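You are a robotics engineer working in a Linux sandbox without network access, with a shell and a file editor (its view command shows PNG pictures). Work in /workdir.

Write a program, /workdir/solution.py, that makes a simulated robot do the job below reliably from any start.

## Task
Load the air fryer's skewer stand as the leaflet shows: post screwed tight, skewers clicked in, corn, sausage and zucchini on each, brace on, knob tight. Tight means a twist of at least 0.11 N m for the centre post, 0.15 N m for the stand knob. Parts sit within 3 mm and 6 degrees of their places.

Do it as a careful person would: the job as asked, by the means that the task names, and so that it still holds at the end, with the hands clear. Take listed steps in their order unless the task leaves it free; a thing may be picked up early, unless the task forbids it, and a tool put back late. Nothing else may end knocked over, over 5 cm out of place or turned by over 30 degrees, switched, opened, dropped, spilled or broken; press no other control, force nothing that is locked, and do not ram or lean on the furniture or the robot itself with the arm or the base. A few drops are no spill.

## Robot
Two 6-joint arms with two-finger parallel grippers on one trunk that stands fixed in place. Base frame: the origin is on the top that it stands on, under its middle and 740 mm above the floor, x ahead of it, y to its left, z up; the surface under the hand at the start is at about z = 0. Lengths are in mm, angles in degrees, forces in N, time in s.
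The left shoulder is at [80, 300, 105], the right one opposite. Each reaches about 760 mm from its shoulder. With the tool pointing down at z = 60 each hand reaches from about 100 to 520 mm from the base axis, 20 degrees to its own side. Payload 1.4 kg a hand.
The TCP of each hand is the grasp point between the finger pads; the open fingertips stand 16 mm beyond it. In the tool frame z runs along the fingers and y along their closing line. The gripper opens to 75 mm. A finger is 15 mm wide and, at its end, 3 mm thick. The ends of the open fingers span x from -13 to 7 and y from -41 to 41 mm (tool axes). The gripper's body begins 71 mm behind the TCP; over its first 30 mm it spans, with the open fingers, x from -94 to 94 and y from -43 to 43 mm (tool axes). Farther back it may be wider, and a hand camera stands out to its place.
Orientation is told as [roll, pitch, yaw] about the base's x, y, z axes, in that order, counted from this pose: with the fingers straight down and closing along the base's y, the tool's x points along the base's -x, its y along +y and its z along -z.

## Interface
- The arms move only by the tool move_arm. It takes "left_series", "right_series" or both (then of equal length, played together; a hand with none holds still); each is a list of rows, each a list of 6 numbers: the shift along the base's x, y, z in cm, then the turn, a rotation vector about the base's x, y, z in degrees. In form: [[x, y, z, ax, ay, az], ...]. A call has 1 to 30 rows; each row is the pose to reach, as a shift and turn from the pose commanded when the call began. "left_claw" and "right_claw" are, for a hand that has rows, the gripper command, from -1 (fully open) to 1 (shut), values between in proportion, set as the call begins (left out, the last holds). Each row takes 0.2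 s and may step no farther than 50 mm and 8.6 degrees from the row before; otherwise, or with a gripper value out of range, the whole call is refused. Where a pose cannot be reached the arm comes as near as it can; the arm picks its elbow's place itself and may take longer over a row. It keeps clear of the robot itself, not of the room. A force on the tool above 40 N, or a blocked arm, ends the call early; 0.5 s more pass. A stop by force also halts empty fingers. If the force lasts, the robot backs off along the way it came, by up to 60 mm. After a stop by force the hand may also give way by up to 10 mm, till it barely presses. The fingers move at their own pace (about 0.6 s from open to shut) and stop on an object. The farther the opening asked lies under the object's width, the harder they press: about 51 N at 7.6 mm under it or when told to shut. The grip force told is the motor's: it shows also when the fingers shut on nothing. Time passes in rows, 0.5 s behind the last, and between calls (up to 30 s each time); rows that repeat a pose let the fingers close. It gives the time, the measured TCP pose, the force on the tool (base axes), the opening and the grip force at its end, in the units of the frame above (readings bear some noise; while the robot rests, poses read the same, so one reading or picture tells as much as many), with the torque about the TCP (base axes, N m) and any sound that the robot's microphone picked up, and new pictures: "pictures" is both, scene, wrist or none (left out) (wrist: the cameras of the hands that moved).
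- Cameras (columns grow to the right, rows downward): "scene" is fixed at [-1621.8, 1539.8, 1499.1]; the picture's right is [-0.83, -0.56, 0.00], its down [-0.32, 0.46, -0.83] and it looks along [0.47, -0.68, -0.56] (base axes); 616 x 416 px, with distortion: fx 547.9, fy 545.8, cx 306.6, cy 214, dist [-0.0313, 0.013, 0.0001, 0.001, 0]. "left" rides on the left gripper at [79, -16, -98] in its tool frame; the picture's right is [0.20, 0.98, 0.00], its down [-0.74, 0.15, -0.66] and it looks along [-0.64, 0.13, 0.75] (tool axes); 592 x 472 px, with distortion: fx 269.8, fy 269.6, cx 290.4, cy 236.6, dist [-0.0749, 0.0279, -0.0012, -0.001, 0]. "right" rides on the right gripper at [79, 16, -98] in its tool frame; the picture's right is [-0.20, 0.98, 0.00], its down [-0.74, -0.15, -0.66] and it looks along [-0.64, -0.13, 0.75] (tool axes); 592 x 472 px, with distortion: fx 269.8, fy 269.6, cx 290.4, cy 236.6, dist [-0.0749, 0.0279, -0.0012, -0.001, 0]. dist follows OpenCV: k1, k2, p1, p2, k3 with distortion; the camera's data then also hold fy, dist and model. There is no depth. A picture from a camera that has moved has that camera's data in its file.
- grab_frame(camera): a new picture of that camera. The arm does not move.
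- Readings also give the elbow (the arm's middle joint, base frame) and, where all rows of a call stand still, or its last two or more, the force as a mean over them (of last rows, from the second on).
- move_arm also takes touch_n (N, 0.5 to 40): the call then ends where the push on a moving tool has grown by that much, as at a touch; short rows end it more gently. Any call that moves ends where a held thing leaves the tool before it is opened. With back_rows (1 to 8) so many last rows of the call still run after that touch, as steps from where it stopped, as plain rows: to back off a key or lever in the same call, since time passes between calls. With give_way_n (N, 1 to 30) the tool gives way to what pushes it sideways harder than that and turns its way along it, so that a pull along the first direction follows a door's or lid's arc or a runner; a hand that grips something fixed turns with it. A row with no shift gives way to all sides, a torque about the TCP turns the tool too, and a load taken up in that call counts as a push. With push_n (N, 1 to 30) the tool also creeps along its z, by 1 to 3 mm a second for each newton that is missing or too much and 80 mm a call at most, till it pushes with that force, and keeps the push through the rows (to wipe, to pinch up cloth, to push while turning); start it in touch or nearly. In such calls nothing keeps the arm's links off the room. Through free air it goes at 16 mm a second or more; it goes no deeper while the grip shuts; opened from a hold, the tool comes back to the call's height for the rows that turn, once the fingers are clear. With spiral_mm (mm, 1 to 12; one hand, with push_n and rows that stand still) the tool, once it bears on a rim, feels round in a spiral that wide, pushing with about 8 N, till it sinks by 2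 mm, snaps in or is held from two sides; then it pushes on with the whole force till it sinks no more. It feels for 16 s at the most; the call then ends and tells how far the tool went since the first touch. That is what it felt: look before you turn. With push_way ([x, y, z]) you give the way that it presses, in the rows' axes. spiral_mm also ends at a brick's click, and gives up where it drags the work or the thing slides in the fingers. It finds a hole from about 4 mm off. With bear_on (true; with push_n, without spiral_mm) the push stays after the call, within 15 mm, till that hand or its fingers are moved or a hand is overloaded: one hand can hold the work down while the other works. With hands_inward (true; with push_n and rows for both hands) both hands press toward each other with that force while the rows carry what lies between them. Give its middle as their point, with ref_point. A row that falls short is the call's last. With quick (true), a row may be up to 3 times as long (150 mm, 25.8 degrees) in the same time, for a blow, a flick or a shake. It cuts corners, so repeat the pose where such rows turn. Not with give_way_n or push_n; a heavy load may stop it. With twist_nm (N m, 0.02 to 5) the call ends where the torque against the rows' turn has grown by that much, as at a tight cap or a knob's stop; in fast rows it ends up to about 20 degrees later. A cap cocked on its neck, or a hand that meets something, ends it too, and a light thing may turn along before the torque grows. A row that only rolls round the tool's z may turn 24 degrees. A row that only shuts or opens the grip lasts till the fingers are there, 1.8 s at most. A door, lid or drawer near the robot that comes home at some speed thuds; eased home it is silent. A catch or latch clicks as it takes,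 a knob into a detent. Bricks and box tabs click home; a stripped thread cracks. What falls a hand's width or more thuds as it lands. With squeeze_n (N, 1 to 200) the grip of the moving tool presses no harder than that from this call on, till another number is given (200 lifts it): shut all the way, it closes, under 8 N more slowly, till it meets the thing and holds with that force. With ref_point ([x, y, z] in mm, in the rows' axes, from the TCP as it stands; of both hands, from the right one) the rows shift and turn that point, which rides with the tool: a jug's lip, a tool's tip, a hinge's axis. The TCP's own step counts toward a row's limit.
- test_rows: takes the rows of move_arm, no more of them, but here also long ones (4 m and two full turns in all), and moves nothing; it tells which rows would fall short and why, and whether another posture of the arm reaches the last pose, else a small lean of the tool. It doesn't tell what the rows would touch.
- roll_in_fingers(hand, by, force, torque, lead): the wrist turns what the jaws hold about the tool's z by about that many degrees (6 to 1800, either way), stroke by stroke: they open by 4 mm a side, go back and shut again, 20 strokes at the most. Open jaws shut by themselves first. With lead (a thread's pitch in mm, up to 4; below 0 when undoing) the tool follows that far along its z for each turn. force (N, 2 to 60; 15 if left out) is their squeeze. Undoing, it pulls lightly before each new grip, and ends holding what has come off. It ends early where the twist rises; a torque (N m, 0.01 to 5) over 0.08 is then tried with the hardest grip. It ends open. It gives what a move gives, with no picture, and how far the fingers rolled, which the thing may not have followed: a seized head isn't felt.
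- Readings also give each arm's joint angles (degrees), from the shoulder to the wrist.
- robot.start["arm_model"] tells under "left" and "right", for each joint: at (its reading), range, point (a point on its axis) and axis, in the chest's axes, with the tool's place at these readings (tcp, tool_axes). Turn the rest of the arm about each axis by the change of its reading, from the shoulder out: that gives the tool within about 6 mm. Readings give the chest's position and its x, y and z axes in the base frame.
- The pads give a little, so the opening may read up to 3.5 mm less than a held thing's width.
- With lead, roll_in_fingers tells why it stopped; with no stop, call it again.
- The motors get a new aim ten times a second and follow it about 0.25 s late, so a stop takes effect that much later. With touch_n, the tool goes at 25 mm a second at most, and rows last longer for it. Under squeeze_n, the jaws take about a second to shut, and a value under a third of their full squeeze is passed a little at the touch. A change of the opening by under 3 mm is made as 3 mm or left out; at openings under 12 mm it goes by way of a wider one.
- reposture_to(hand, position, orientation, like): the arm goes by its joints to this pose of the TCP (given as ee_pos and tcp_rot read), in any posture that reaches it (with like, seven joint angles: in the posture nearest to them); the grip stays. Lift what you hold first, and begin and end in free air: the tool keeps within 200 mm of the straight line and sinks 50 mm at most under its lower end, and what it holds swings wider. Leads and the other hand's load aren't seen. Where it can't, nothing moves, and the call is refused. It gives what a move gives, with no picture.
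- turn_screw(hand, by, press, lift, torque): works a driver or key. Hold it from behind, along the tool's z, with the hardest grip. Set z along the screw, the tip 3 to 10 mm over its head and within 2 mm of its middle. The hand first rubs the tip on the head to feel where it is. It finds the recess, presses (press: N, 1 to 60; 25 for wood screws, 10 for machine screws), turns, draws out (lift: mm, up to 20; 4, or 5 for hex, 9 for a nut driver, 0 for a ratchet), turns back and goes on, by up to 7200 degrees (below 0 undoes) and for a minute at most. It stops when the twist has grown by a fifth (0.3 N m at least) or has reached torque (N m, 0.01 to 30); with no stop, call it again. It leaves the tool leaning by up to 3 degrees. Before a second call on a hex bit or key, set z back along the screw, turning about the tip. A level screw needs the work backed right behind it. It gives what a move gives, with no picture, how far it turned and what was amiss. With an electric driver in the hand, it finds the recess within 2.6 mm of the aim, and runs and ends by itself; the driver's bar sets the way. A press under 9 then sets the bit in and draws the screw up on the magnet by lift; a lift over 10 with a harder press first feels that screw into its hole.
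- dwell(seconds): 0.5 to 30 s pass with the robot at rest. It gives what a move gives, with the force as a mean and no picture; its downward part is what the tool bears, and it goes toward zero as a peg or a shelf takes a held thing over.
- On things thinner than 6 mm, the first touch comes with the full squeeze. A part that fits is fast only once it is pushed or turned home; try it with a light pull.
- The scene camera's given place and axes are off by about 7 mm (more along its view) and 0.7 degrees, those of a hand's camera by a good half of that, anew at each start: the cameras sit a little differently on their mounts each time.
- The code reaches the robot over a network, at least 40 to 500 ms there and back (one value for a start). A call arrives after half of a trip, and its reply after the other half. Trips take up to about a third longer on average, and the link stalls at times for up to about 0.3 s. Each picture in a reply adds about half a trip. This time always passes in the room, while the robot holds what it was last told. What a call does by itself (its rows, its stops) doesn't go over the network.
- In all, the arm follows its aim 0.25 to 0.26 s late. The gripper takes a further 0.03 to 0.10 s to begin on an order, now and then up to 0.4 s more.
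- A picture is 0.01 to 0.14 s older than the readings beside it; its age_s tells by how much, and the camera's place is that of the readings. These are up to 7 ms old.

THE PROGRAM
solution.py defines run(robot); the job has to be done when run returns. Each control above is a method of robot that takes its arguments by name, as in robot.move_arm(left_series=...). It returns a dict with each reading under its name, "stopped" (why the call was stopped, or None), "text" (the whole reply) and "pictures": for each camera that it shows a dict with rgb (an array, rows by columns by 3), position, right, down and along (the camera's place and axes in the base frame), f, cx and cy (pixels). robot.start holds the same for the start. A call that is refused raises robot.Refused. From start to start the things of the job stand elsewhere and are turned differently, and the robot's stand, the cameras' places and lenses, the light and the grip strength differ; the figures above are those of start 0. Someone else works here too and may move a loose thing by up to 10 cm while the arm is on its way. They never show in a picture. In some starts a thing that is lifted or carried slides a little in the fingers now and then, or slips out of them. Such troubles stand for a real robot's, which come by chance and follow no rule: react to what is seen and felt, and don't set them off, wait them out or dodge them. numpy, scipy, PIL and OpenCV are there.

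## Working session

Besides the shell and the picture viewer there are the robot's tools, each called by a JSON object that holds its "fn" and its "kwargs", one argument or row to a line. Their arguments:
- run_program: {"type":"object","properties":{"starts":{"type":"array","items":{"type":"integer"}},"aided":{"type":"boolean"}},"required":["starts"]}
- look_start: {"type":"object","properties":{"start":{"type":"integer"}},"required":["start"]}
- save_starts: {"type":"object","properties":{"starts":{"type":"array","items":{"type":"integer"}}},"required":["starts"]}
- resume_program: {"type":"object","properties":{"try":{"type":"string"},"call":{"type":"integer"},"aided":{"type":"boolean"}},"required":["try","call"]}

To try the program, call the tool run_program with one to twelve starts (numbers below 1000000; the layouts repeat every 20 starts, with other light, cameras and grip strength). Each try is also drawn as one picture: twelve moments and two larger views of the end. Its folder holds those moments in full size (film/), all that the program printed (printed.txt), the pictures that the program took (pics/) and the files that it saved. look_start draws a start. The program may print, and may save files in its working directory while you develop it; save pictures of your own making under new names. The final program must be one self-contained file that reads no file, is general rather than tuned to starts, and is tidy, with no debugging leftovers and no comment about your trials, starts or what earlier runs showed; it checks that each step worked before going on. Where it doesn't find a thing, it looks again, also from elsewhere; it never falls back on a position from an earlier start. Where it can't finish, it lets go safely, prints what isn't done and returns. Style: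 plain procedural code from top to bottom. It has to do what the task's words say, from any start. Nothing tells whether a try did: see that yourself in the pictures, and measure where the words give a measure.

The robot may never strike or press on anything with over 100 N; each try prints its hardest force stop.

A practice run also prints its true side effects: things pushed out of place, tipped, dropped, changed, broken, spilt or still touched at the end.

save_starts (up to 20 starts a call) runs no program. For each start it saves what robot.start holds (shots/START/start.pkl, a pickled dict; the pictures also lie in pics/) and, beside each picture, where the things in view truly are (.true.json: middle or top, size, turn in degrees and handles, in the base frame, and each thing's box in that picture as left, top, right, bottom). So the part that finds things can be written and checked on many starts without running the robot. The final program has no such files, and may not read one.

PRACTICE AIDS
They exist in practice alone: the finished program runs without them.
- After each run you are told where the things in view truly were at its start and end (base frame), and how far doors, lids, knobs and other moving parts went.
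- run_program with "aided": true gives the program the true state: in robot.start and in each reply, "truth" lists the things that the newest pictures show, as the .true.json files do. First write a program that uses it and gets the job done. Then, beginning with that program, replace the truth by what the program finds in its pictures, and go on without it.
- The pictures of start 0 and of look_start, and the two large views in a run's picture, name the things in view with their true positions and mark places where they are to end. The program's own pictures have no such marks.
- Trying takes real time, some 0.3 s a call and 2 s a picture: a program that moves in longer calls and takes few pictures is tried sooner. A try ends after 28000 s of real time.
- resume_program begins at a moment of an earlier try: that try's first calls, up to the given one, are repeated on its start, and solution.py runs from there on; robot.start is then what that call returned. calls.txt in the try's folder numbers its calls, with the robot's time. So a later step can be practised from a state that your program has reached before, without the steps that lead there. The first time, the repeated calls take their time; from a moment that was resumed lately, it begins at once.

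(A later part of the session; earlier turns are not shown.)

```bash
cd /workdir && cat src/10_base.py src/15_shapes.py
```

```text
"""Loads the air fryer's skewer stand: post, skewers, corn, sausage, zucchini, brace, knob.

Lengths are in mm, angles in degrees, forces in N. A pose is a 4 x 4 matrix. A thing's own frame
has its origin in the middle of its underside and z along its axis.
"""
from functools import lru_cache
from itertools import count as counter
from types import SimpleNamespace as Record

import cv2
import numpy as np
from numpy.linalg import inv as inverse
from scipy.optimize import least_squares
from scipy.spatial import ConvexHull
from scipy.spatial.transform import Rotation

UP = np.array([0.0, 0.0, 1.0])
TOOL_DOWN = np.diag([-1.0, 1.0, -1.0])
JOINTS = [0, 1, 3, 4, 5, 6]
JOINT_FRICTION = np.array([0.27, 0.62, 0.52, 0.40, 0.38, 0.42])
JOINT_STIFFNESS = np.array([80.0, 80.0, 80.0, 10.0, 10.0, 10.0])
WIGGLE = JOINT_FRICTION * [1, 1, -1, 1, 1, 1]
FULL_OPENING = 75.0
NUMBERS = counter()

job = Record()


class Setback(Exception):
    """A step did not work out."""


def expect(condition, trouble):
    if not condition:
        raise Setback(trouble)


# ---------------------------------------------------------------- poses

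def turn(vector):
    return cv2.Rodrigues(np.radians(np.array(vector, float)))[0]


def turn_of(axes):
    return Rotation.from_matrix(axes).as_rotvec(degrees=True)


def frame(place=(0, 0, 0), axes=np.eye(3)):
    pose = np.eye(4)
    pose[:3, :3], pose[:3, 3] = axes, place
    return pose


def carry(pose, points):
    return np.asarray(points, float) @ pose[:3, :3].T + pose[:3, 3]


def shifted(pose, shift):
    return frame(pose[:3, 3] + shift, pose[:3, :3])


def stepped(pose, step):
    """The pose shifted and turned by six numbers given in its own axes."""
    return pose @ frame(step[:3], turn(step[3:]))


def step_between(start, end):
    change = inverse(start) @ end
    return np.r_[change[:3, 3], turn_of(change[:3, :3])]


def unit(vector):
    return vector / np.maximum(np.linalg.norm(vector, axis=-1, keepdims=True), 1e-9)


def cross(a, b):
    return np.array([a[1] * b[2] - a[2] * b[1], a[2] * b[0] - a[0] * b[2], a[0] * b[1] - a[1] * b[0]])


def angle_about(axis, start, end):
    return np.degrees(np.arctan2(axis @ cross(start, end), start @ end - (axis @ start) * (axis @ end)))


def lean(pose):
    return np.degrees(np.arccos(np.clip(pose[2, 2], -1, 1)))


def heading_of(pose):
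    return np.degrees(np.arctan2(pose[1, 0] - pose[0, 1], pose[0, 0] + pose[1, 1]))


def ring(count):
    angles = np.arange(count) * 2 * np.pi / count
    return np.c_[np.cos(angles), np.sin(angles), np.zeros(count)]


def tool_axes(heading, tilt):
    """Fingers pointing down, tilted forward by tilt towards the heading."""
    return turn([0, 0, heading]) @ turn([0, -tilt, 0]) @ TOOL_DOWN


# ---------------------------------------------------------------- arm kinematics

def make_arm(side):
    start = job.robot.start
    model = start["arm_model"][side]
    chest = np.array(start["chest position"])
    arm = Record(side=side, sign=1 if side == "left" else -1, held=None, grip=None)
    arm.offset, arm.base, arm.sightings = np.zeros(6), frame(), []
    arm.at = np.array(model["at"])[JOINTS]
    arm.limits = np.array(model["range"])[JOINTS]
    arm.axes = unit(np.array(model["axis"])[JOINTS])
    arm.points = np.array(model["point"])[JOINTS] + chest
    arm.home = frame(model["tcp"] + chest, Rotation.from_matrix(np.transpose(model["tool_axes"])).as_matrix())
    arm.wrist = arm.points[5] + arm.axes[5] * (arm.axes[5] @ (arm.points[4] - arm.points[5]))
    arm.command = read_pose(arm)
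    picture = start["pictures"][side]
    camera_axes = Rotation.from_matrix(np.transpose([picture[k] for k in ("right", "down", "along")]))
    arm.mount = inverse(read_pose(arm)) @ frame(picture["position"], camera_axes.as_matrix())
    return arm


def links(arm, angles):
    """How each link has moved from the model's posture."""
    moved, chain = np.eye(4), []
    for axis, point, change in zip(arm.axes, arm.points, angles - arm.at):
        rotation = turn(axis * change)
        moved = moved @ frame(point - rotation @ point, rotation)
        chain.append(moved)
    return chain


def forward(arm, angles):
    return links(arm, angles)[-1] @ arm.home


def true_pose(arm, angles):
    """Where the tool truly is at some joint readings, going by the calibration."""
    return arm.base @ forward(arm, angles + arm.offset)


def joint_angles(arm, pose):
    """The elbow-up joint angles for a tool pose, or None beyond the arm's length."""
    axes, points = arm.axes, arm.points
    moved = pose @ inverse(arm.home)
    wrist = carry(moved, arm.wrist)
    swing = angle_about(axes[0], arm.wrist - points[0], wrist - points[0])
    back = turn(-swing * axes[0])
    wrist, rotation = back @ (wrist - points[0]) + points[0], back @ moved[:3, :3]
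    pitch = angle_about(axes[1], cross(axes[1], axes[5]), cross(axes[1], rotation @ axes[5]))
    rotation = turn(-pitch * axes[1]) @ rotation
    bend = angle_about(axes[4], axes[5], rotation @ axes[5])
    roll = angle_about(axes[5], axes[4], turn(-bend * axes[4]) @ rotation @ axes[4])
    reach = wrist + turn(pitch * axes[1]) @ (points[3] - arm.wrist) - points[1]
    upper, fore = points[2] - points[1], points[3] - points[2]
    cosine = (reach @ reach - upper @ upper - fore @ fore) / (2 * np.sqrt((upper @ upper) * (fore @ fore)))
    if abs(cosine) > 0.99:
        return None
    elbow = np.degrees(np.arccos(cosine)) - angle_about(axes[1], upper, fore)
    shoulder = angle_about(axes[1], upper + turn(elbow * axes[1]) @ fore, reach)
    return arm.at + [swing, shoulder, elbow, (pitch - shoulder - elbow + 180) % 360 - 180, bend, roll]


def joint_room(arm, angles):
    return min((angles - arm.limits[:, 0]).min(), (arm.limits[:, 1] - angles).min())


def solve(arm, pose, room=3.0):
    """The joint readings that truly bring the tool to a pose, or None if out of reach."""
    angles = joint_angles(arm, inverse(arm.base) @ pose)
    if angles is None or joint_room(arm, angles - arm.offset) < room:
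        return None
    return angles - arm.offset


def read_pose(arm):
    rotation = Rotation.from_euler("xyz", job.reply[arm.side + "_tcp_rot"], degrees=True)
    return frame(job.reply[arm.side + "_ee_pos"], rotation.as_matrix() @ TOOL_DOWN)


def read_angles(arm):
    return joint_angles(arm, read_pose(arm))


def tool_pose(arm):
    return true_pose(arm, read_angles(arm))


def other_arm(arm):
    return job.right if arm is job.left else job.left


def bearing(arm, place):
    return np.degrees(np.arctan2(*(place - arm.points[0])[1::-1]))


def opening(arm):
    return job.reply[arm.side + "_gripper_width"]


def deflection(arm, angles, force, point):
    """How far the soft joints must be commanded ahead for the tool to exert a force at a point."""
    chain = [arm.base @ link for link in links(arm, angles + arm.offset)]
    torques = [(link[:3, :3] @ axis) @ cross(point - carry(link, origin), force) / 1000
               for link, axis, origin in zip(chain, arm.axes, arm.points)]
    return np.degrees(torques / JOINT_STIFFNESS)


# ---------------------------------------------------------------- shapes of the things

ANY, BRIGHT, BLUE = 0, 1, 2
TINTS = np.array([[0.0, 0.0, 0.0], [0.6, 0.6, 0.52], [-0.68, -0.04, 0.73]])
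SOCKET_TOP = 18.0
SPOKES = 52.0 * ring(3)
PEG = 10.0
FOOD_HEIGHT = 18.0
FOODS = ("corn", "sausage", "zucchini")


def circle(x, y, radius, z, tint=ANY):
    """An edge as rows of point, tangent and tint: the colour that grows to its right (or fades, if negative)."""
    outward = ring(int(10 + 1.3 * radius))
    return np.c_[outward * radius + [x, y, z], np.cross(UP, outward), np.full(len(outward), tint)]


def line(start, end, tint=ANY, spacing=3.0):
    start, end = np.array(start, float), np.array(end, float)
    count = max(2, int(np.linalg.norm(end - start) / spacing))
    points = np.linspace(start, end, count + 2)[1:-1]
    return np.c_[points, np.tile(unit(end - start), (count, 1)), np.full(count, tint)]


def skin(x, y, radius, low, high):
    """Points on the wall and the ends of an upright cylinder."""
    wall = ring(int(4 + radius)) * radius
    layers = [wall + [x, y, z] for z in np.linspace(low, high, 2 + int((high - low) / 6))]
    return np.vstack(layers + [wall[::2] * 0.5 + [x, y, z] for z in (low, high)])


def make_shape(drums, edges=(), solids=(), cloud=None, slabs=()):
    """Drums (x, y, radius, low, high, bevel) show their rims and sides; solids only stand in the way."""
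    cores = [(x, y, radius - bevel, low + bevel, high - bevel) for x, y, radius, low, high, bevel in drums]
    rims = [circle(x, y, radius, z) for x, y, radius, low, high in cores for z in (low, high) if radius > 2.5]
    cloud = np.vstack([skin(*solid[:5]) for solid in [*drums, *solids]]) if cloud is None else cloud
    return Record(drums=drums, edges=np.vstack(rims + list(edges)), solids=cores + list(solids), cloud=cloud,
                  slabs=slabs, height=cloud[:, 2].max(), radius=np.hypot(cloud[:, 0], cloud[:, 1]).max())


def dish_shape():
    sockets = np.vstack([SPOKES, [0, 0, 0]])
    edges = [circle(0, 0, 90, 15.5, -BLUE)] + [circle(x, y, 11.1, SOCKET_TOP, -BRIGHT) for x, y, _ in sockets]
    return make_shape([], edges, [(0, 0, 90, 0, 15.5)] + [(x, y, 11, 0, SOCKET_TOP) for x, y, _ in sockets])


def brace_shape():
    drums = [(0, 0, 13, 0, 12, 0.3)] + [(x, y, 9, 0, 5, 0.3) for x, y, _ in SPOKES]
    edges = [circle(0, 0, 3.5, 12)] + [circle(x, y, 3, 5) for x, y, _ in SPOKES]
    for outward in ring(3):
        for side in (-1, 1):
            edges.append(line(*[outward * r + side * 5.5 * cross(UP, outward) + 3 * UP for r in (13, 44)]))
    return make_shape(drums, edges, [(x, y, 5, 0, 3) for r in (18, 28, 38) for x, y, _ in ring(3) * r])


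def food_shape(radius):
    return make_shape([(0, 0, radius, 0, FOOD_HEIGHT, 0.7)], [circle(0, 0, 3.5, FOOD_HEIGHT)])


def leaflet_shape():
    corners = np.array([[0, 210, 0], [0, -210, 0], [96, -210, 265], [96, 210, 265]], float)
    edges = [line(a, b, -BRIGHT, 10) for a, b in zip(corners, np.roll(corners, -1, 0))]
    rows = np.linspace(corners[:2], corners[:1:-1], 20)
    return make_shape([], edges, cloud=np.vstack([np.linspace(a, b, 29) for a, b in rows]))


def board_shape(*slabs):
    """Level boards, each as its middle and half its size; the lower one is brighter than the table."""
    edges, cloud = [], []
    for k, (middle, half) in enumerate(slabs):
        corners = middle + np.array([[1, -1, 1], [1, 1, 1], [-1, 1, 1], [-1, -1, 1]]) * half
        for a, b in zip(corners, np.roll(corners, -1, 0)):
            inset = unit(b - a) * (1 if k else 14)
            edges.append(line(a + inset, b - inset, ANY if k else -BRIGHT, 6))
            cloud.append(line(a, b, spacing=5)[:, :3])
    return make_shape([], edges, cloud=np.vstack(cloud), slabs=slabs)


def finger_shape():
    """The outline of the open fingers as the hand's own camera sees it."""
    corners = np.array([[7.09, 21.96, -51.22], [7.34, 6.44, -14.61], [7, 1.89, 12.5], [7, -0.89, 11.64],
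                        [-4.31, -0.8, 12.12], [-23.74, -0.33, -10], [-60.25, 2.4, -50]]) + [0, FULL_OPENING / 2, 0]
    sides = [corners, corners[::-1] * [1, -1, 1]]
    return make_shape([], [line(a, b, BRIGHT, 2.5) for side in sides for a, b in zip(side, side[1:])], cloud=corners)


SHAPES = {
    "dish": dish_shape(),
    "post": make_shape([(0, 0, 3, 0, 10, 0), (0, 0, 8, 10, 13, 0.3), (0, 0, 5, 13, 62, 0),
                        (0, 0, 11, 62, 82, 0.3), (0, 0, 3, 82, 106, 0)]),
    "skewer": make_shape([(0, 0, 9, 10, 22, 0.7), (0, 0, 1.8, 22, 90, 0)],
                         solids=[(0, 0, 3, 0, 10), (0, 0, 1, 90, 96)]),
    "corn": food_shape(22),
    "sausage": food_shape(17),
    "zucchini": food_shape(20),
    "brace": brace_shape(),
    "knob": make_shape([(0, 0, 15, 0, 18, 0.7)]),
    "leaflet": leaflet_shape(),
    "vegetable board": board_shape(([0, 0, 5], [110, 115, 5])),
    "skewer board": board_shape(([0, 0, 5], [95, 100, 5]), ([50, 0, 16.5], [15, 85, 6.5])),
    "unseen": make_shape([], [circle(0, 0, 1, 0)], cloud=np.zeros((1, 3)),
                         slabs=[([0, 0, 0], [900, 900, 135]), ([1350, 0, 0], [900, 900, 900])]),
    "fingers": finger_shape(),
}


def make_thing(kind, pose):
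    return Record(number=next(NUMBERS), kind=kind, pose=pose, mounted=False)


def cloud_of(things):
    return np.vstack([carry(thing.pose, SHAPES[thing.kind].cloud) for thing in things] + [np.zeros((0, 3))])


FINGER_FRONT = np.array([[6.0, 3.0, 15.5], [6.0, 8.5, -10.0], [6.0, 25.0, -50.0], [6.0, 25.0, -69.0]])
FINGER_BACK = np.array([[-7.0, 0.0, 16.0], [-24.5, 0.0, -10.0], [-50.0, 0.0, -50.0], [-94.0, 0.0, -69.0]])


def box(xs, ys, zs):
    return np.array([[x, y, z] for x in xs for y in ys for z in zs], float)


def convex(corners):
    hull = ConvexHull(corners)
    corners = hull.points[hull.vertices]
    middle = (corners.min(0) + corners.max(0)) / 2
    return Record(corners=corners, faces=np.unique(hull.equations.round(4), axis=0), middle=middle,
                  radius=np.linalg.norm(corners - middle, axis=1).max())


@lru_cache(maxsize=None)
def gripper_solids(width):
    """The fingers and the gripper's front as convex solids in the tool frame."""
    pieces = [[[x, side * (width / 2 + y), front[2]]
               for front, back in zip(FINGER_FRONT[k:k + 2], FINGER_BACK[k:k + 2])
               for x in (front[0], back[0]) for y in (0, front[1])] for side in (-1, 1) for k in range(3)]
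    return [convex(corners) for corners in pieces + [box((-94, 7), (-50, 50), (-63, -102))]]


def hand_solids(arm, width, kind=None, grip=None):
    """The whole hand, with a thing of some kind held at the pose grip in the tool frame."""
    solids = gripper_solids(round(width)) + [convex(box((-84, -10), (-34, 34), (-102, -215))),
                                             convex(carry(arm.mount, box((-24, 24), (-24, 24), (-28, 2))))]
    for x, y, radius, low, high in SHAPES[kind].solids if kind else ():
        solids.append(convex(carry(grip, np.vstack([ring(8) * radius + [x, y, z] for z in (low, high)]))))
    return solids
```

```bash
cd /workdir && cat src/20_move.py src/30_see.py
```

```text
# ---------------------------------------------------------------- moving

def call(control, **arguments):
    try:
        job.reply = getattr(job.robot, control)(**arguments)
    except job.robot.Refused as refusal:
        raise Setback(f"{control} was refused: {refusal}") from refusal
    return job.reply


def play(arm, postures, **options):
    """Commands a series of joint postures. False if the robot stopped on the way."""
    for first in range(0, len(postures), 30):
        poses = [forward(arm, angles) for angles in postures[first:first + 30]]
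        rows = [np.r_[(pose[:3, 3] - arm.command[:3, 3]) / 10,
                      turn_of(pose[:3, :3] @ arm.command[:3, :3].T)].tolist() for pose in poses]
        reply = call("move_arm", **{arm.side + "_series": rows}, **options)
        stopped = reply["stopped"] or "out of reach" in reply["text"]
        arm.command = read_pose(arm) if stopped else poses[-1]
        if stopped:
            return False
    return True


def commanded(arm):
    return joint_angles(arm, arm.command)


def sweep(arm, start, end, pace=40.0):
    """Postures from one to another, no more than pace apart at the tool."""
    count = 1
    while True:
        postures = [start + (end - start) * k / count for k in range(count + 1)]
        poses = [forward(arm, angles) for angles in postures]
        steps = np.array([step_between(a, b) for a, b in zip(poses, poses[1:])])
        excess = max(np.linalg.norm(steps[:, :3], axis=1).max() / pace,
                     np.linalg.norm(steps[:, 3:], axis=1).max() / 7.5)
        if excess <= 1:
            return postures[1:]
        count = max(count + 1, int(count * excess))


def wiggled(postures, first=2.0, last=2.0):
    """Adds a small to-and-fro to each joint, which keeps its friction from sticking."""
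    sizes = np.linspace(first, last, len(postures))
    return [angles + WIGGLE * size * (-1) ** k for k, (angles, size) in enumerate(zip(postures, sizes))]


def fading(angles, count=12):
    return wiggled([angles] * count, 2.5, 0.9) + [angles]


def trust_reading(arm, share=0.7):
    """After settling in free air, the reading tells where the command truly lies."""
    arm.command = stepped(arm.command, share * step_between(arm.command, read_pose(arm)))


def set_opening(arm, width, squeeze=200):
    options = {arm.side + "_series": [[0.0] * 6] * 3, arm.side + "_claw": 1 - 2 * width / FULL_OPENING}
    call("move_arm", squeeze_n=squeeze, **options)


def straight(arm, start, end, pace):
    """Postures that take the tool along a straight line between two poses, or None."""
    step = step_between(start, end)
    count = int(max(np.linalg.norm(step[:3]) / pace, np.linalg.norm(step[3:]) / min(pace, 5))) + 1
    postures = [solve(arm, stepped(start, step * k / count), 0.5) for k in range(1, count + 1)]
    return None if any(angles is None for angles in postures) else postures


def settle(arm, pose, within=0.6):
    """Brings the tool precisely to a nearby pose in free air."""
    goal = solve(arm, pose, 0.5)
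    for _ in range(3):
        play(arm, sweep(arm, commanded(arm), goal, 10) + fading(goal))
        trust_reading(arm)
        if np.linalg.norm(tool_pose(arm)[:3, 3] - pose[:3, 3]) < within:
            break


# ---------------------------------------------------------------- keeping clear of things

def surroundings(arm, without=()):
    """Everything that the hand must not touch: points on the things, and the boards as slabs."""
    other = other_arm(arm)
    other_hand = np.vstack([(solid.corners + solid.corners[:, None]).reshape(-1, 3) / 2
                            for solid in hand_solids(other, opening(other))])
    things = [thing for thing in job.things if thing not in without and thing is not arm.held]
    slabs = [(inverse(thing.pose @ frame(middle)), half) for thing in things for middle, half in SHAPES[thing.kind].slabs]
    return Record(points=np.vstack([cloud_of(things), job.fixed, carry(tool_pose(other), other_hand)]), slabs=slabs)


def clearance(tool, solids, room, slack=0.0):
    """How near the hand comes to anything; the table and the boards count as slack lower. 60 is far."""
    corners = carry(tool, np.vstack([solid.corners for solid in solids]))
    gap = min([60.0, corners[:, 2].min() + slack]
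              + [(np.abs(carry(back, corners + slack * UP)) - half).max(1).min() for back, half in room.slabs])
    local = carry(inverse(tool), room.points)
    local = local[(local ** 2).sum(1) < 300 ** 2]
    for solid in solids:
        near = local[((local - solid.middle) ** 2).sum(1) < (solid.radius + gap) ** 2]
        if len(near):
            gap = min(gap, (near @ solid.faces[:, :3].T + solid.faces[:, 3]).max(1).min())
    return gap


def raised(arm, angles, height):
    """A posture with the tool that much higher, tilted forward if it has to be."""
    pose = shifted(true_pose(arm, angles), height * UP)
    level = turn([0, 0, -angles[0]])[:, 1]
    for tilt in range(0, 45, 5):
        higher = solve(arm, frame(pose[:3, 3], turn(-tilt * level) @ pose[:3, :3]))
        if higher is not None:
            return higher
    return angles


def route(arm, start, goal, margin):
    """Postures that lead from one to the other with room to spare, or None."""
    solids = hand_solids(arm, opening(arm), arm.held and arm.held.kind, arm.grip)
    around = surroundings(arm)

    def room(angles):
        return clearance(true_pose(arm, angles), solids, around)

    def leg(first, last, least):
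        fine, postures, share = [first] + sweep(arm, first, last, 8), [], 0
        for angles in fine[1:]:
            gap = room(angles)
            if gap < least:
                return None
            share += 8 / np.clip(gap, 8, 32)
            if share >= 1:
                postures.append(angles)
                share = 0
        return postures + [last] * 2

    if room(goal) < margin:
        return None
    tight = min(margin, room(start) - 1.5)
    detours = [[]] + [[raised(arm, start, up), raised(arm, goal, down)]
                      for up, down in ((30, 30), (30, 70), (70, 30), (70, 70), (120, 70), (70, 120), (130, 130))]
    detours += [[raised(arm, start, 30), raised(arm, (start + goal) / 2 + job.random.normal(0, 1, 6) * [15, 20, 20, 0, 0, 0], 60),
                 raised(arm, goal, 30)] for _ in range(25)]
    for stops in detours:
        stops, postures = [start] + stops + [goal], [start]
        for k, (first, last) in enumerate(zip(stops, stops[1:])):
            part = leg(first, last, margin if k else tight) if joint_room(arm, last) > 0 else None
            if part is None:
                break
            for angles in part:
                postures += sweep(arm, postures[-1], angles)
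        else:
            return postures[1:]
    return None


def travel(arm, goal, margin=12):
    """Moves the arm to a posture around whatever is in the way. False if it did not get there."""
    postures = route(arm, commanded(arm), goal, margin)
    return postures is not None and play(arm, postures)


def park(arm):
    """Draws the hand back to its own side, high over the table."""
    goal = np.array([-35.0 * arm.sign, -25, 95, 80, 90, 0])
    if np.abs(commanded(arm) - goal).max() > 1:
        expect(any(travel(arm, goal, margin) for margin in (20, 8, 2)), f"the {arm.side} hand cannot draw back")


# ---------------------------------------------------------------- pictures

def take_view(arm):
    picture = job.robot.grab_frame(camera=arm.side)["pictures"][arm.side]
    return make_view(arm, picture, read_angles(arm), opening(arm))


def make_view(arm, picture, angles, width):
    view = Record(arm=arm, lens=picture, angles=angles, width=width, maps={})
    view.colour = cv2.GaussianBlur(picture["rgb"].astype(np.float32), (0, 0), 0.8)
    view.noise = float(np.median(np.linalg.norm(np.diff(view.colour, axis=1), axis=2)))
    place_view(view)
    return view


def place_view(view):
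    view.tool = true_pose(view.arm, view.angles)
    view.pose = view.tool @ view.arm.mount
    view.hand = gripper_solids(view.width)
    view.beyond = []


def project(view, points):
    return through_lens(view.lens, (points - view.pose[:3, 3]) @ view.pose[:3, :3])


def through_lens(lens, local):
    depth = np.maximum(local[..., 2], 1.0)
    x, y = local[..., 0] / depth, local[..., 1] / depth
    k1, k2, p1, p2 = lens["dist"][:4]
    square = np.minimum(x * x + y * y, 4.0)
    radial = 1 + k1 * square + k2 * square ** 2
    return np.stack([lens["f"] * (x * radial + 2 * p1 * x * y + p2 * (square + 2 * x * x)) + lens["cx"],
                     lens["fy"] * (y * radial + 2 * p2 * x * y + p1 * (square + 2 * y * y)) + lens["cy"]], -1)


def sample(image, pixels):
    pixels = np.asarray(pixels, np.float32)
    return cv2.remap(image, pixels[..., 0], pixels[..., 1], cv2.INTER_LINEAR, borderMode=cv2.BORDER_REPLICATE)


def in_picture(view, pixels, border=3):
    height, width = view.colour.shape[:2]
    return ((pixels > border) & (pixels < [width - 1 - border, height - 1 - border])).all(-1)


def hand_mask(view):
    if "hand" not in view.maps:
        mask = np.zeros(view.colour.shape[:2], np.uint8)
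        for solid in view.hand:
            pixels = project(view, carry(view.tool, solid.corners))
            cv2.fillConvexPoly(mask, cv2.convexHull(np.round(pixels).astype(np.int32)), 1)
        view.maps["hand"] = cv2.dilate(mask, np.ones((9, 9), np.uint8)).astype(np.float32)
    return view.maps["hand"]


def behind_hand(eye, points, tool, solids, margin=1.2):
    """Which points a hand hides from an eye, or from each of many."""
    eye = carry(inverse(tool), eye)[..., None, :]
    rays = carry(inverse(tool), points) - eye
    hidden = np.zeros(rays.shape[:-1], bool)
    for solid in solids:
        height = eye @ solid.faces[:, :3].T + solid.faces[:, 3] - margin
        slope = rays @ solid.faces[:, :3].T
        meet = -height / np.where(np.abs(slope) < 1e-9, 1e-9, slope)
        hidden |= np.where(slope < 0, meet, 0).max(-1) < np.where(slope >= 0, meet, 1).min(-1).clip(max=1)
    return hidden


def behind_thing(eye, points, thing, margin=-0.25):
    """Which points one of the thing's cylinders hides from an eye, or from each of many."""
    eye = carry(inverse(thing.pose), eye)[..., None, :]
    rays = carry(inverse(thing.pose), points) - eye
    rise = np.where(np.abs(rays[..., 2]) < 1e-6, 1e-6, rays[..., 2])
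    hidden = np.zeros(rise.shape, bool)
    for x, y, radius, low, high in SHAPES[thing.kind].solids:
        ends = np.sort([(low - margin - eye[..., 2]) / rise, (high + margin - eye[..., 2]) / rise], axis=0).clip(0, 1)
        start, level = eye[..., :2] - (x, y), rays[..., :2]
        nearest = np.clip(-(level * start).sum(-1) / ((level ** 2).sum(-1) + 1e-9), *ends)
        distance = np.linalg.norm(start + level * nearest[..., None], axis=-1)
        hidden |= (ends[1] > ends[0]) & (distance < radius + margin)
    return hidden


def top_view(view, image, centre, half, height, scale=1.0):
    """The picture redrawn as seen from straight above a level plane; x runs along the columns."""
    steps = np.arange(-half, half + 1e-6, scale)
    x, y = np.meshgrid(centre[0] + steps, centre[1] + steps)
    points = np.stack([x, y, np.full_like(x, height)], -1)
    pixels = project(view, points)
    return sample(image, pixels), in_picture(view, pixels) & (sample(hand_mask(view), pixels) < 0.5), points


# ---------------------------------------------------------------- fitting outlines to pictures

def outline(view, things, others=()):
    """The edges of some things that the camera can see, as rows of point, tangent and tint."""
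    parts = []
    for thing in things:
        shape = SHAPES[thing.kind]
        eye = carry(inverse(thing.pose), view.pose[:3, 3])
        edges = [shape.edges]
        for x, y, radius, low, high, bevel in shape.drums:
            distance = np.hypot(eye[0] - x, eye[1] - y)
            for side in (-1, 1) if distance > 1.5 * radius and high - low > 6 else ():
                angle = np.arctan2(eye[1] - y, eye[0] - x) + side * np.arccos(radius / distance)
                ends = [[x + radius * np.cos(angle), y + radius * np.sin(angle), z] for z in (low + bevel, high - bevel)]
                edges.append(line(*ends, spacing=2.5))
        edges = np.vstack(edges)
        parts.append(np.c_[carry(thing.pose, edges[:, :3]), edges[:, 3:6] @ thing.pose[:3, :3].T, edges[:, 6]])
    edges = np.vstack(parts)
    ahead = (edges[:, :3] - view.pose[:3, 3]) @ view.pose[:3, 2] > 30
    edges = edges[ahead & in_picture(view, project(view, edges[:, :3]))]
    for thing in [*things, *others]:
        edges = edges[~behind_thing(view.pose[:3, 3], edges[:, :3], thing)]
    for tool, solids in [(view.tool, view.hand), *view.beyond]:
        edges = edges[~behind_hand(view.pose[:3, 3], edges[:, :3], tool, solids)]
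    return edges


def edge_normals(view, edges):
    pixels = project(view, edges[:, :3])
    along = unit(project(view, edges[:, :3] + 0.05 * edges[:, 3:6]) - pixels)
    return pixels, np.c_[-along[:, 1], along[:, 0]]


def slope_maps(view, blur):
    """For each tint, the way the picture changes at each pixel, as a complex number of size under 1."""
    if blur not in view.maps:
        slope = sum(part * cv2.Sobel(view.colour, cv2.CV_32F, *order, scale=1 / 8)
                    for part, order in ((1, (1, 0)), (1j, (0, 1))))
        power = (np.abs(slope) ** 2).sum(2)
        slope /= np.sqrt(power + 6 * view.noise ** 2)[..., None]
        maps = np.array([(slope ** 2).sum(2)] + [slope @ tint for tint in TINTS[1:]], np.complex64)
        view.maps[blur] = np.array([cv2.GaussianBlur(m[..., None].view(np.float32), (0, 0), blur).view(np.complex64)[..., 0]
                                    for m in maps])
    return view.maps[blur]


def match(views, things, shifts, blur=1.0, others=()):
    """How well the things' outline follows the pictures' edges at each of many shifts."""
    total, count = np.zeros(len(shifts)), 0
    for view in views:
        edges = outline(view, things, others)
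        if not len(edges):
            continue
        tints = edges[:, 6].astype(int)
        normals = edge_normals(view, edges)[1] @ [1, -1j]
        normals = np.where(tints == ANY, normals ** 2, normals * np.sign(tints))
        maps = slope_maps(view, blur)
        pixels = np.round(project(view, (edges[:, :3] + shifts[:, None]).astype(np.float32))).astype(int)
        columns, rows = pixels[..., 0].clip(0, maps.shape[2] - 1), pixels[..., 1].clip(0, maps.shape[1] - 1)
        total += (maps[np.abs(tints), rows, columns] * normals).real.sum(1)
        count += len(edges)
    return total / (count + 25)


def grid(*reaches, step):
    """All shifts within a reach along each axis."""
    axes = [np.arange(-int(reach / step), int(reach / step) + 1) * step for reach in reaches]
    return np.stack(np.meshgrid(*axes), -1).reshape(-1, 3)


def move_things(things, motion):
    for thing in things:
        thing.pose = motion @ thing.pose


def search(views, things, shifts, turns=((0, 0, 0),), blur=1.0, others=(), pivot=None):
    """Moves the things by the shift and the turn that match the pictures best; gives that match."""
    pivot, best = things[0].pose if pivot is None else pivot, (-np.inf, None)
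    for vector in turns:
        motion = stepped(pivot, [0, 0, 0, *vector]) @ inverse(pivot)
        scores = match(views, [make_thing(thing.kind, motion @ thing.pose) for thing in things], shifts, blur, others)
        if scores.max() > best[0]:
            best = scores.max(), shifted(motion, shifts[scores.argmax()])
    move_things(things, best[1])
    return best[0]


def find_edges(view, pixels, normals, tints, reach):
    """The clearest colour step on each normal within reach: its offset and its strength."""
    offsets = np.arange(-reach - 1.5, reach + 1.6, 0.5)
    across = pixels[:, None] + offsets[None, :, None] * normals[:, None]
    colours = sum(sample(view.colour, across + k * normals[:, None, ::-1] * [1, -1]) for k in (-1.2, 0, 1.2)) / 3
    change = (colours[:, 3:-1] - colours[:, 1:-3] + 0.5 * (colours[:, 4:] - colours[:, :-4])) / 2
    contrasts = TINTS[np.abs(tints)] * np.sign(tints)[:, None]
    strength = np.where((tints == ANY)[:, None], np.linalg.norm(change, axis=2),
                        np.einsum("ntc,nc->nt", change, contrasts))
    offsets = offsets[3:-3]
    before, middle, after = strength[:, :-2], strength[:, 1:-1], strength[:, 2:]
    peaks = np.where((middle >= before) & (middle >= after), middle, 0)
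    best = np.argmax(np.sqrt(peaks.clip(0)) * (1 - 0.5 * (offsets / (reach + 0.5)) ** 2), axis=1)
    rows = np.arange(len(best))
    a, b, c = before[rows, best], middle[rows, best], after[rows, best]
    return offsets[best] + 0.25 * np.clip((a - c) / np.minimum(a - 2 * b + c, -1e-6), -2, 2), peaks[rows, best]


def fit(views, things, spread, pivot=None, reaches=(4, 3, 2, 2), others=()):
    """Moves the things as one body onto the pictures' edges; gives the share of the outline found.

    The spread tells how far they may lie off along and about the pivot's axes.
    """
    pivot = things[0].pose if pivot is None else pivot
    step, share = np.zeros(6), 0.0
    for reach in reaches:
        here = stepped(pivot, step)
        nudges = [stepped(pivot, step + 0.01 * change) @ inverse(here) for change in np.eye(6)]
        rows = [np.zeros((0, 8))]
        for view in views:
            edges = outline(view, things, others)
            if len(edges):
                pixels, normals = edge_normals(view, edges)
                offsets, strength = find_edges(view, pixels, normals, edges[:, 6].astype(int), reach)
                slopes = [((project(view, carry(nudge, edges[:, :3])) - pixels) * normals).sum(1) / 0.01
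                          for nudge in nudges]
                rows.append(np.c_[np.transpose(slopes), offsets, (strength / view.noise - 1).clip(0, 3) / 3])
        rows = np.vstack(rows)
        slopes, offsets, trust = rows[:, :6], rows[:, 6], rows[:, 7]
        change, prior = np.zeros(6), 1 / np.square(spread)
        for scale in (reach, reach / 2, reach / 4, reach / 4):
            weights = trust / (1 + ((offsets - slopes @ change) / scale) ** 2) / max(1, reach / 2) ** 2
            change = np.linalg.solve(slopes.T @ (slopes * weights[:, None]) + np.diag(prior),
                                     slopes.T @ (weights * offsets) - prior * step)
        step = step + change
        move_things(things, stepped(pivot, step) @ inverse(here))
        share = ((np.abs(offsets - slopes @ change) < 1) & (trust > 0.3)).sum() / (len(rows) + 10)
    return share
```

```bash
cd /workdir && cat src/40_calibrate.py src/60_handle.py
```

```text
# ---------------------------------------------------------------- places to look from

def sample_outlooks(arm):
    """Notes many postures from which the camera looks down on the table, and the camera's poses."""
    postures = job.random.uniform([-50, -45, 35, 5, 40, -112], [50, 50, 130, 85, 140, 112], (7000, 6))
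    postures[:, 0] += 20 * arm.sign
    cameras = np.array([true_pose(arm, angles) @ arm.mount for angles in postures])
    downward = (cameras[:, 2, 2] < -0.35) & (cameras[:, 2, 3] > 130)
    arm.postures, arm.cameras = postures[downward], cameras[downward]


def sharpness(arm, points, steepness=2):
    """How well each outlook shows each point: about its pixels per mm, or zero if hidden."""
    view = make_view(arm, job.robot.start["pictures"][arm.side], arm.at, FULL_OPENING)
    rays = points - arm.cameras[:, None, :3, 3]
    local = rays @ arm.cameras[:, :3, :3]
    pixels, distance = through_lens(view.lens, local), np.linalg.norm(rays, axis=2)
    seen = in_picture(view, pixels, 12) & (sample(hand_mask(view), pixels) < 0.5) & (local[..., 2] > 0.6 * distance)
    return seen * view.lens["f"] / np.maximum(distance, 180) * np.abs(rays[..., 2] / distance) ** steepness


def go_to_best(arm, scores, margin=20):
    """Takes the arm to the best-scoring outlook that it can get to; gives its index."""
    for index in np.argsort(-scores)[:400]:
        if travel(arm, arm.postures[index], margin):
            return index
    raise Setback(f"the {arm.side} hand finds no place to look from")


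def scan(arm, points, count):
    """Yields pictures that together show all the points well."""
    sharp, need = sharpness(arm, points).clip(max=1.0), np.ones(len(points))
    for _ in range(count):
        index = go_to_best(arm, sharp @ need)
        need *= 1 - 0.8 * sharp[index]
        sharp[np.linalg.norm(arm.cameras[:, :3, 3] - arm.cameras[index, :3, 3], axis=1) < 60] = 0
        yield take_view(arm)


# ---------------------------------------------------------------- finding the dish, calibrating the arms

def blueness(view):
    red, blue = view.colour[..., 0], view.colour[..., 2]
    return np.clip(((blue - red) / (blue + red + 20) - 0.05) / 0.15, -1, 1)


def spot_dish(view, centre, half):
    """The place of the blue disc within half of a centre, or None."""
    top, seen, points = top_view(view, blueness(view), centre, half + 100, 15, 2.0)
    distance = np.hypot(*np.meshgrid(*[np.arange(-100, 101, 2.0)] * 2))
    pattern = ((distance > 66) & (distance < 90)) * 1.0 - ((distance > 90) & (distance < 100)) * 2.0
    scores = cv2.matchTemplate((top * seen).astype(np.float32), pattern.astype(np.float32), cv2.TM_CCORR)
    row, column = np.unravel_index(scores.argmax(), scores.shape)
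    return points[row + 50, column + 50] * [1, 1, 0] if scores.max() > 0.3 * np.abs(pattern).sum() else None


def sight_dish(view, centre, half):
    """The dish's pose as one picture alone tells it, or None."""
    place = spot_dish(view, centre, half)
    if place is None:
        return None
    dish, loose = make_thing("dish", frame(place)), [20, 20, 20, 5, 5, 10]
    search([view], [dish], grid(6, 6, 18, step=3), grid(0, 0, 60, step=4), 2.0)
    share = fit([view], [dish], loose, reaches=(10, 8, 5, 3, 2, 2))
    return dish.pose if share > 0.6 else None


def calibrate_camera(arm, views):
    """Finds where the camera sits on the hand from the fingers, which all pictures show alike."""
    picture = dict(views[0].lens, rgb=np.mean([view.lens["rgb"] for view in views], axis=0))
    view = make_view(arm, picture, views[0].angles, FULL_OPENING)
    view.hand = []
    fingers = make_thing("fingers", view.tool)
    search([view], [fingers], grid(8, 7, 13, step=1.0) @ view.pose[:3, :3].T)
    if fit([view], [fingers], [3, 3, 4, 0.25, 0.25, 0.25], view.pose) > 0.5:
        arm.mount = inverse(fingers.pose) @ view.pose


def calibrate_joints(arm):
    """Finds the joints' offsets and the base's tilt that make all sightings of the dish agree.

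    A sighting is the joint readings with the dish's pose in the camera's frame. Gives the dish's
    pose and the number of sightings that fit.
    """
    foot = frame(arm.points[0])

    def misfit(unknown):
        arm.offset = np.r_[0, unknown[:5]]
        arm.base = stepped(foot, [0, 0, *unknown[5:8], 0]) @ inverse(foot)
        dish = frame([*unknown[8:10], 0], turn([0, 0, unknown[10]]))
        steps = np.array([step_between(dish, true_pose(arm, angles) @ arm.mount @ seen) for angles, seen in arm.sightings])
        steps[:, 5] = (steps[:, 5] + 60) % 120 - 60
        return np.r_[(steps / spreads).ravel(), unknown[:8] / [2, 2, 3, 3, 3, 2, 1, 1]]

    spreads = [[0.2 + np.linalg.norm(seen[:3, 3]) / 500] * 3 + [0.2] * 3 for _, seen in arm.sightings]
    last = true_pose(arm, arm.sightings[-1][0]) @ arm.mount @ arm.sightings[-1][1]
    unknown = np.r_[arm.offset[1:], 0, 0, 0, last[:2, 3], heading_of(last)]
    for loss in ("soft_l1", "cauchy"):
        unknown = least_squares(misfit, unknown, loss=loss, f_scale=2.0).x
    misfits = np.abs(misfit(unknown)[:-8]).reshape(-1, 6).max(1)
    return frame([*unknown[8:10], 0], turn([0, 0, unknown[10]])), (misfits < 5).sum()


def calibrate(arm):
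    """Looks at the dish from very different postures to learn how the arm's readings are off."""
    middle = np.array([300.0, 0, 0])
    sample_outlooks(arm)
    for view in scan(arm, middle + grid(120, 160, 0, step=40), 6):
        dish = sight_dish(view, middle, 260)
        if dish is not None:
            break
    expect(dish is not None, "the dish is not to be seen")
    views, arm.sightings = [view], [(view.angles, inverse(view.pose) @ dish)]
    while len(views) < 16:
        sharp = sharpness(arm, dish[:3, 3] + np.vstack([ring(12) * 100, SPOKES]))
        novelty = np.min([np.linalg.norm((arm.postures - view.angles) / [30, 25, 25, 20, 35, 80], axis=1)
                          for view in views], axis=0)
        go_to_best(arm, novelty * sharp.mean(1) * (sharp > 0).mean(1) ** 4)
        views.append(take_view(arm))
        seen = sight_dish(views[-1], dish[:3, 3], 150)
        if seen is not None:
            dish = frame(seen[:3, 3] * [1, 1, 0])
            arm.sightings.append((views[-1].angles, inverse(views[-1].pose) @ seen))
        if len(arm.sightings) >= 5:
            calibrate_camera(arm, views)
            dish, fitting = calibrate_joints(arm)
            if fitting >= 5:
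                sample_outlooks(arm)
                return dish
    raise Setback(f"the {arm.side} arm could not be calibrated")


def refine_calibration(arm):
    """Adds sightings from close above the dish, where the hand will work."""
    middle = job.dish.pose[:3, 3]
    for swing, tilt, height in ((-75, 5, 60), (-35, 20, 90), (0, 10, 50), (35, 5, 90), (75, 20, 70)):
        for extra in (0, 10, 20, 30):
            axes = tool_axes(bearing(arm, middle) + swing, tilt + extra)
            goal = solve(arm, frame(middle + height * UP - axes[:, 2] * [70, 70, 0] + axes[:, 0] * [15, 15, 0], axes))
            if goal is not None and travel(arm, goal, 15):
                view = take_view(arm)
                seen = sight_dish(view, middle, 120)
                if seen is not None:
                    arm.sightings.append((view.angles, inverse(view.pose) @ seen))
                break
    return calibrate_joints(arm)[0]


def align_arms(dishes):
    """Swings both arms' bases so that they see the dish in one place; gives that pose."""
    def motions(swings):
        feet = [frame(arm.points[0]) for arm in job.arms]
        return [stepped(foot, [0, 0, 0, 0, 0, swing]) @ inverse(foot) for foot, swing in zip(feet, swings)]

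    def misfit(swings):
        step = step_between(*[motion @ dish for motion, dish in zip(motions(swings), dishes)])
        return np.r_[step[:2], 2 * ((step[5] + 60) % 120 - 60), swings / 4]

    result = least_squares(misfit, np.zeros(2))
    swings = result.x if np.abs(result.fun).max() < 4 else np.zeros(2)
    for arm, motion in zip(job.arms, motions(swings)):
        arm.base = motion @ arm.base
    return motions(swings)[1] @ dishes[1]


# ---------------------------------------------------------------- choosing a grip

PAD = np.array([-1.0, 0.0, 8.0])
PARTS = {
    "post": Record(tip=62.0, width=22.0, spare=14, squeeze=200, sway=3.0, seat=8.0, entry=10.0),
    "skewer": Record(tip=27.0, width=3.6, spare=18, squeeze=200, sway=0.2, seat=8.0, entry=10.0),
    "corn": Record(tip=4.0, width=43.0, spare=14, squeeze=6, sway=0.4, seat=30.0, entry=74.0),
    "sausage": Record(tip=4.0, width=33.0, spare=14, squeeze=6, sway=0.4, seat=48.0, entry=56.0),
    "zucchini": Record(tip=4.0, width=39.0, spare=14, squeeze=6, sway=0.4, seat=66.0, entry=38.0),
    "brace": Record(tip=4.5, width=26.0, spare=12, squeeze=200, sway=3.0, seat=90.0, entry=24.0),
    "knob": Record(tip=4.0, width=30.0, spare=14, squeeze=200, sway=0.5, seat=102.0, entry=12.0),
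}
HEADINGS = np.arange(0, 360, 10)
LOOK_HEIGHT = 45.0


def grip_pose(kind, heading, tilt):
    """The tool's pose in a thing's own frame."""
    axes = tool_axes(heading, tilt)
    lowest = min(axes[2] @ (corner - PAD) for corner in (FINGER_FRONT[0] * [1, 0, 1], FINGER_BACK[0]))
    return frame((PARTS[kind].tip - lowest) * UP - axes @ PAD, axes)


def rate_line(arm, tool, rise, solids, around, slack=0.0):
    """How good a straight way up from a tool pose is: its clearance, cut down near the joints' limits."""
    rating = 15.0
    for height in np.linspace(rise, 0, 2 + int(rise / 20)):
        pose = shifted(tool, height * UP)
        angles = solve(arm, pose)
        if angles is None:
            return -np.inf
        rating = min(rating, clearance(pose, solids, around, slack), 2 * joint_room(arm, angles) - 3, angles[2] - 25)
        if rating < 0:
            break
    return rating - 0.01 * abs(angles[5])


def rate_seat(arm, kind, seat, grip):
    """How well the hand can bring a thing to its seat, with the thing turned by each of the HEADINGS."""
    part = PARTS[kind]
    solids, around = hand_solids(arm, part.width + 10), surroundings(arm)
    return np.array([rate_line(arm, stepped(job.dish.pose @ seat, [0, 0, 0, 0, 0, heading]) @ inverse(grip),
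                               part.entry + 20, solids, around) for heading in HEADINGS])


def plan_grip(arm, thing, seat):
    """The grip with which the arm can best both take a thing and seat it, and its rating."""
    part, best = PARTS[thing.kind], (-np.inf, None)
    solids, around = hand_solids(arm, part.width + part.spare), surroundings(arm, [thing])
    for tilt in (10, 20, 0, 30, 40):
        seating = rate_seat(arm, thing.kind, seat, inverse(grip_pose(thing.kind, 0, tilt)))
        if thing.kind == "brace":
            seating = np.tile(seating.reshape(3, -1).max(0), 3)
        elif thing.kind in ("post", "knob"):
            seating[:] = np.min([np.roll(seating, k) for k in range(9)], axis=0).max()
        else:
            seating[:] = seating.max()
        for heading, limit in zip(HEADINGS, seating):
            tool = grip_pose(thing.kind, heading, tilt)
            if limit > max(best[0], 0):
                taking = rate_line(arm, thing.pose @ tool, LOOK_HEIGHT, solids, around, 10)
                rating = min(taking, limit) + 0.1 * (taking + limit) - 0.1 * abs(tilt - 10)
                if rating > best[0]:
                    best = rating, inverse(tool)
        if best[0] > 12:
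            break
    return best


# ---------------------------------------------------------------- picking things up

def glide(arm, start, end, pace):
    """Moves the tool along a straight line with its joints kept loose. False if it was stopped."""
    postures = straight(arm, start, end, pace)
    expect(postures is not None, f"the {arm.side} arm cannot reach that far")
    return play(arm, wiggled(postures[:-1], 2.3, 2.3) + postures[-1:])


def holds(arm):
    return abs(opening(arm) - PARTS[arm.held.kind].width + 1) < 2.5 + 0.04 * PARTS[arm.held.kind].width


def pick_up(arm, thing, grip):
    part = PARTS[thing.kind]
    others = [other for other in job.things if other is not thing]
    set_opening(arm, part.width + part.spare)
    above = solve(arm, shifted(thing.pose @ inverse(grip), LOOK_HEIGHT * UP))
    expect(travel(arm, above, 4), f"the hand cannot get to the {thing.kind}")
    view = take_view(arm)
    search([view], [thing], grid(8, 8, 0, step=1.0), others=others)
    share = fit([view], [thing], [3, 3, 0.7, 0.4, 0.4, 3], others=others)
    note("seen", view, [thing], share)
    expect(share > 0.35, f"the {thing.kind} is not where it was")
    goal = thing.pose @ inverse(grip)
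    expect(glide(arm, tool_pose(arm), goal, 5), f"the hand bumped beside the {thing.kind}")
    settle(arm, goal, 1.5)
    set_opening(arm, 0, part.squeeze)
    call("dwell", seconds=0.5)
    arm.held, arm.grip = thing, inverse(tool_pose(arm)) @ thing.pose
    expect(holds(arm), f"the fingers missed the {thing.kind}")
    expect(glide(arm, goal, shifted(goal, 35 * UP), 3) and holds(arm), f"the {thing.kind} did not come up")


# ---------------------------------------------------------------- lining a held thing up with its seat

def stand():
    return [job.dish] + [thing for thing in job.things if thing.mounted]


def measure_stand(view):
    """Finds the stand in a picture; gives the share of its outline seen."""
    others = [thing for thing in job.things if thing not in stand()]
    level = frame([*job.dish.pose[:2, 3], 0], turn([0, 0, heading_of(job.dish.pose)]))
    move_things(stand(), level @ inverse(job.dish.pose))
    search([view], stand(), grid(6, 6, 3, step=1.0), grid(0, 0, 3, step=1.5), 1.0, others)
    return fit([view], stand(), [3, 3, 2, 0.4, 0.4, 3], None, (3, 2, 2), others)


def take_side_view(arm):
    """A picture from the other hand, placed so that it shows the stand where this hand saw it."""
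    view, before = take_view(other_arm(arm)), job.dish.pose
    view.beyond = [(tool_pose(arm), hand_solids(arm, opening(arm)))]
    share = measure_stand(view)
    note("side stand", view, stand(), share)
    motion = before @ inverse(job.dish.pose)
    move_things(stand(), motion)
    view.pose, view.tool = motion @ view.pose, motion @ view.tool
    expect(share > 0.4, "the other hand does not see the stand")
    return view


def post_watcher(arm, tool):
    """Sets the other hand where it sees the held thing across this hand's line of sight."""
    watcher, held = other_arm(arm), make_thing(arm.held.kind, tool @ arm.grip)
    points = cloud_of([held])
    points = np.vstack([carry(job.dish.pose, ring(12) * 90 + 16 * UP), points[::len(points) // 24]])
    eyes, middle = watcher.cameras[:, :3, 3], points[12:].mean(0)
    sharp = sharpness(watcher, points, 0) * ~behind_hand(eyes, points, tool, hand_solids(arm, opening(arm)))
    for thing in stand():
        sharp *= ~behind_thing(eyes, points, thing)
    across = np.linalg.norm(np.cross(unit(middle - eyes), unit(middle - (tool @ arm.mount)[:3, 3])), axis=1)
    steep = np.clip(2 * unit(eyes - job.dish.pose[:3, 3])[:, 2], 0, 1)
    go_to_best(watcher, sharp[:, 12:].mean(1) * (sharp[:, :12] > 0).mean(1) * across * steep ** 2, 35)


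def measure_hold(arm):
    """Finds the stand, and how the held thing sits between the fingers, in pictures from both hands."""
    thing, view = arm.held, take_view(arm)
    thing.pose = view.tool @ arm.grip
    share = measure_stand(view)
    note("own stand", view, stand(), share)
    expect(share > 0.4, "the stand is not where it was")
    views = [view, take_side_view(arm)]
    across = view.tool[:3, 1]
    along = unit(cross(across, thing.pose[:3, 2]))
    pivot = frame(carry(view.tool, PAD), np.transpose([along, across, cross(along, across)]))
    others = [other for other in job.things if other is not thing]
    sway = PARTS[thing.kind].sway
    search(views, [thing], grid(5, 2, 7, step=1.0) @ pivot[:3, :3].T, grid(0, 2 * sway, 0, step=2), 1.0, others, pivot)
    share = fit(views, [thing], [2, 1, 2, sway / 3, sway, 3], pivot, (3, 2, 2), others)
    note("held", views, [thing], share)
    expect(share > 0.3, f"the {thing.kind} is not seen in the fingers")
    arm.grip = inverse(view.tool) @ thing.pose


def holding_at(arm, seat, height, heading=0.0):
    """The tool's pose that has the held thing at some height over its seat."""
    return stepped(job.dish.pose @ seat, [0, 0, height, 0, 0, heading]) @ inverse(arm.grip)


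def offset_from(arm, seat):
    return step_between(job.dish.pose @ seat, tool_pose(arm) @ arm.grip)


def line_up(arm, seat):
    """Brings the held thing just over its seat; gives the seat, turned as suits the hand."""
    kind, part = arm.held.kind, PARTS[arm.held.kind]
    ratings = rate_seat(arm, kind, seat, arm.grip)
    if kind == "brace":
        ratings[HEADINGS % 120 > 0] = -np.inf
    elif kind in ("post", "knob"):
        ratings = np.min([np.roll(ratings, k) for k in range(9)], axis=0)
    expect(ratings.max() > 0, f"there is no room to seat the {kind}")
    seat = stepped(seat, [0, 0, 0, 0, 0, HEADINGS[ratings.argmax()]])
    expect(travel(arm, solve(arm, holding_at(arm, seat, part.entry + 20)), 5), f"the {kind} did not get to the stand")
    post_watcher(arm, holding_at(arm, seat, part.entry + 8))
    for attempt in range(5):
        before = holding_at(arm, seat, part.entry + 6)
        measure_hold(arm)
        after = holding_at(arm, seat, part.entry + 6)
        log("offset", offset_from(arm, seat), "change", step_between(before, after))
        settle(arm, after, 0.8)
        if attempt and np.linalg.norm(after[:3, 3] - before[:3, 3]) < 2:
            break
    return seat
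```

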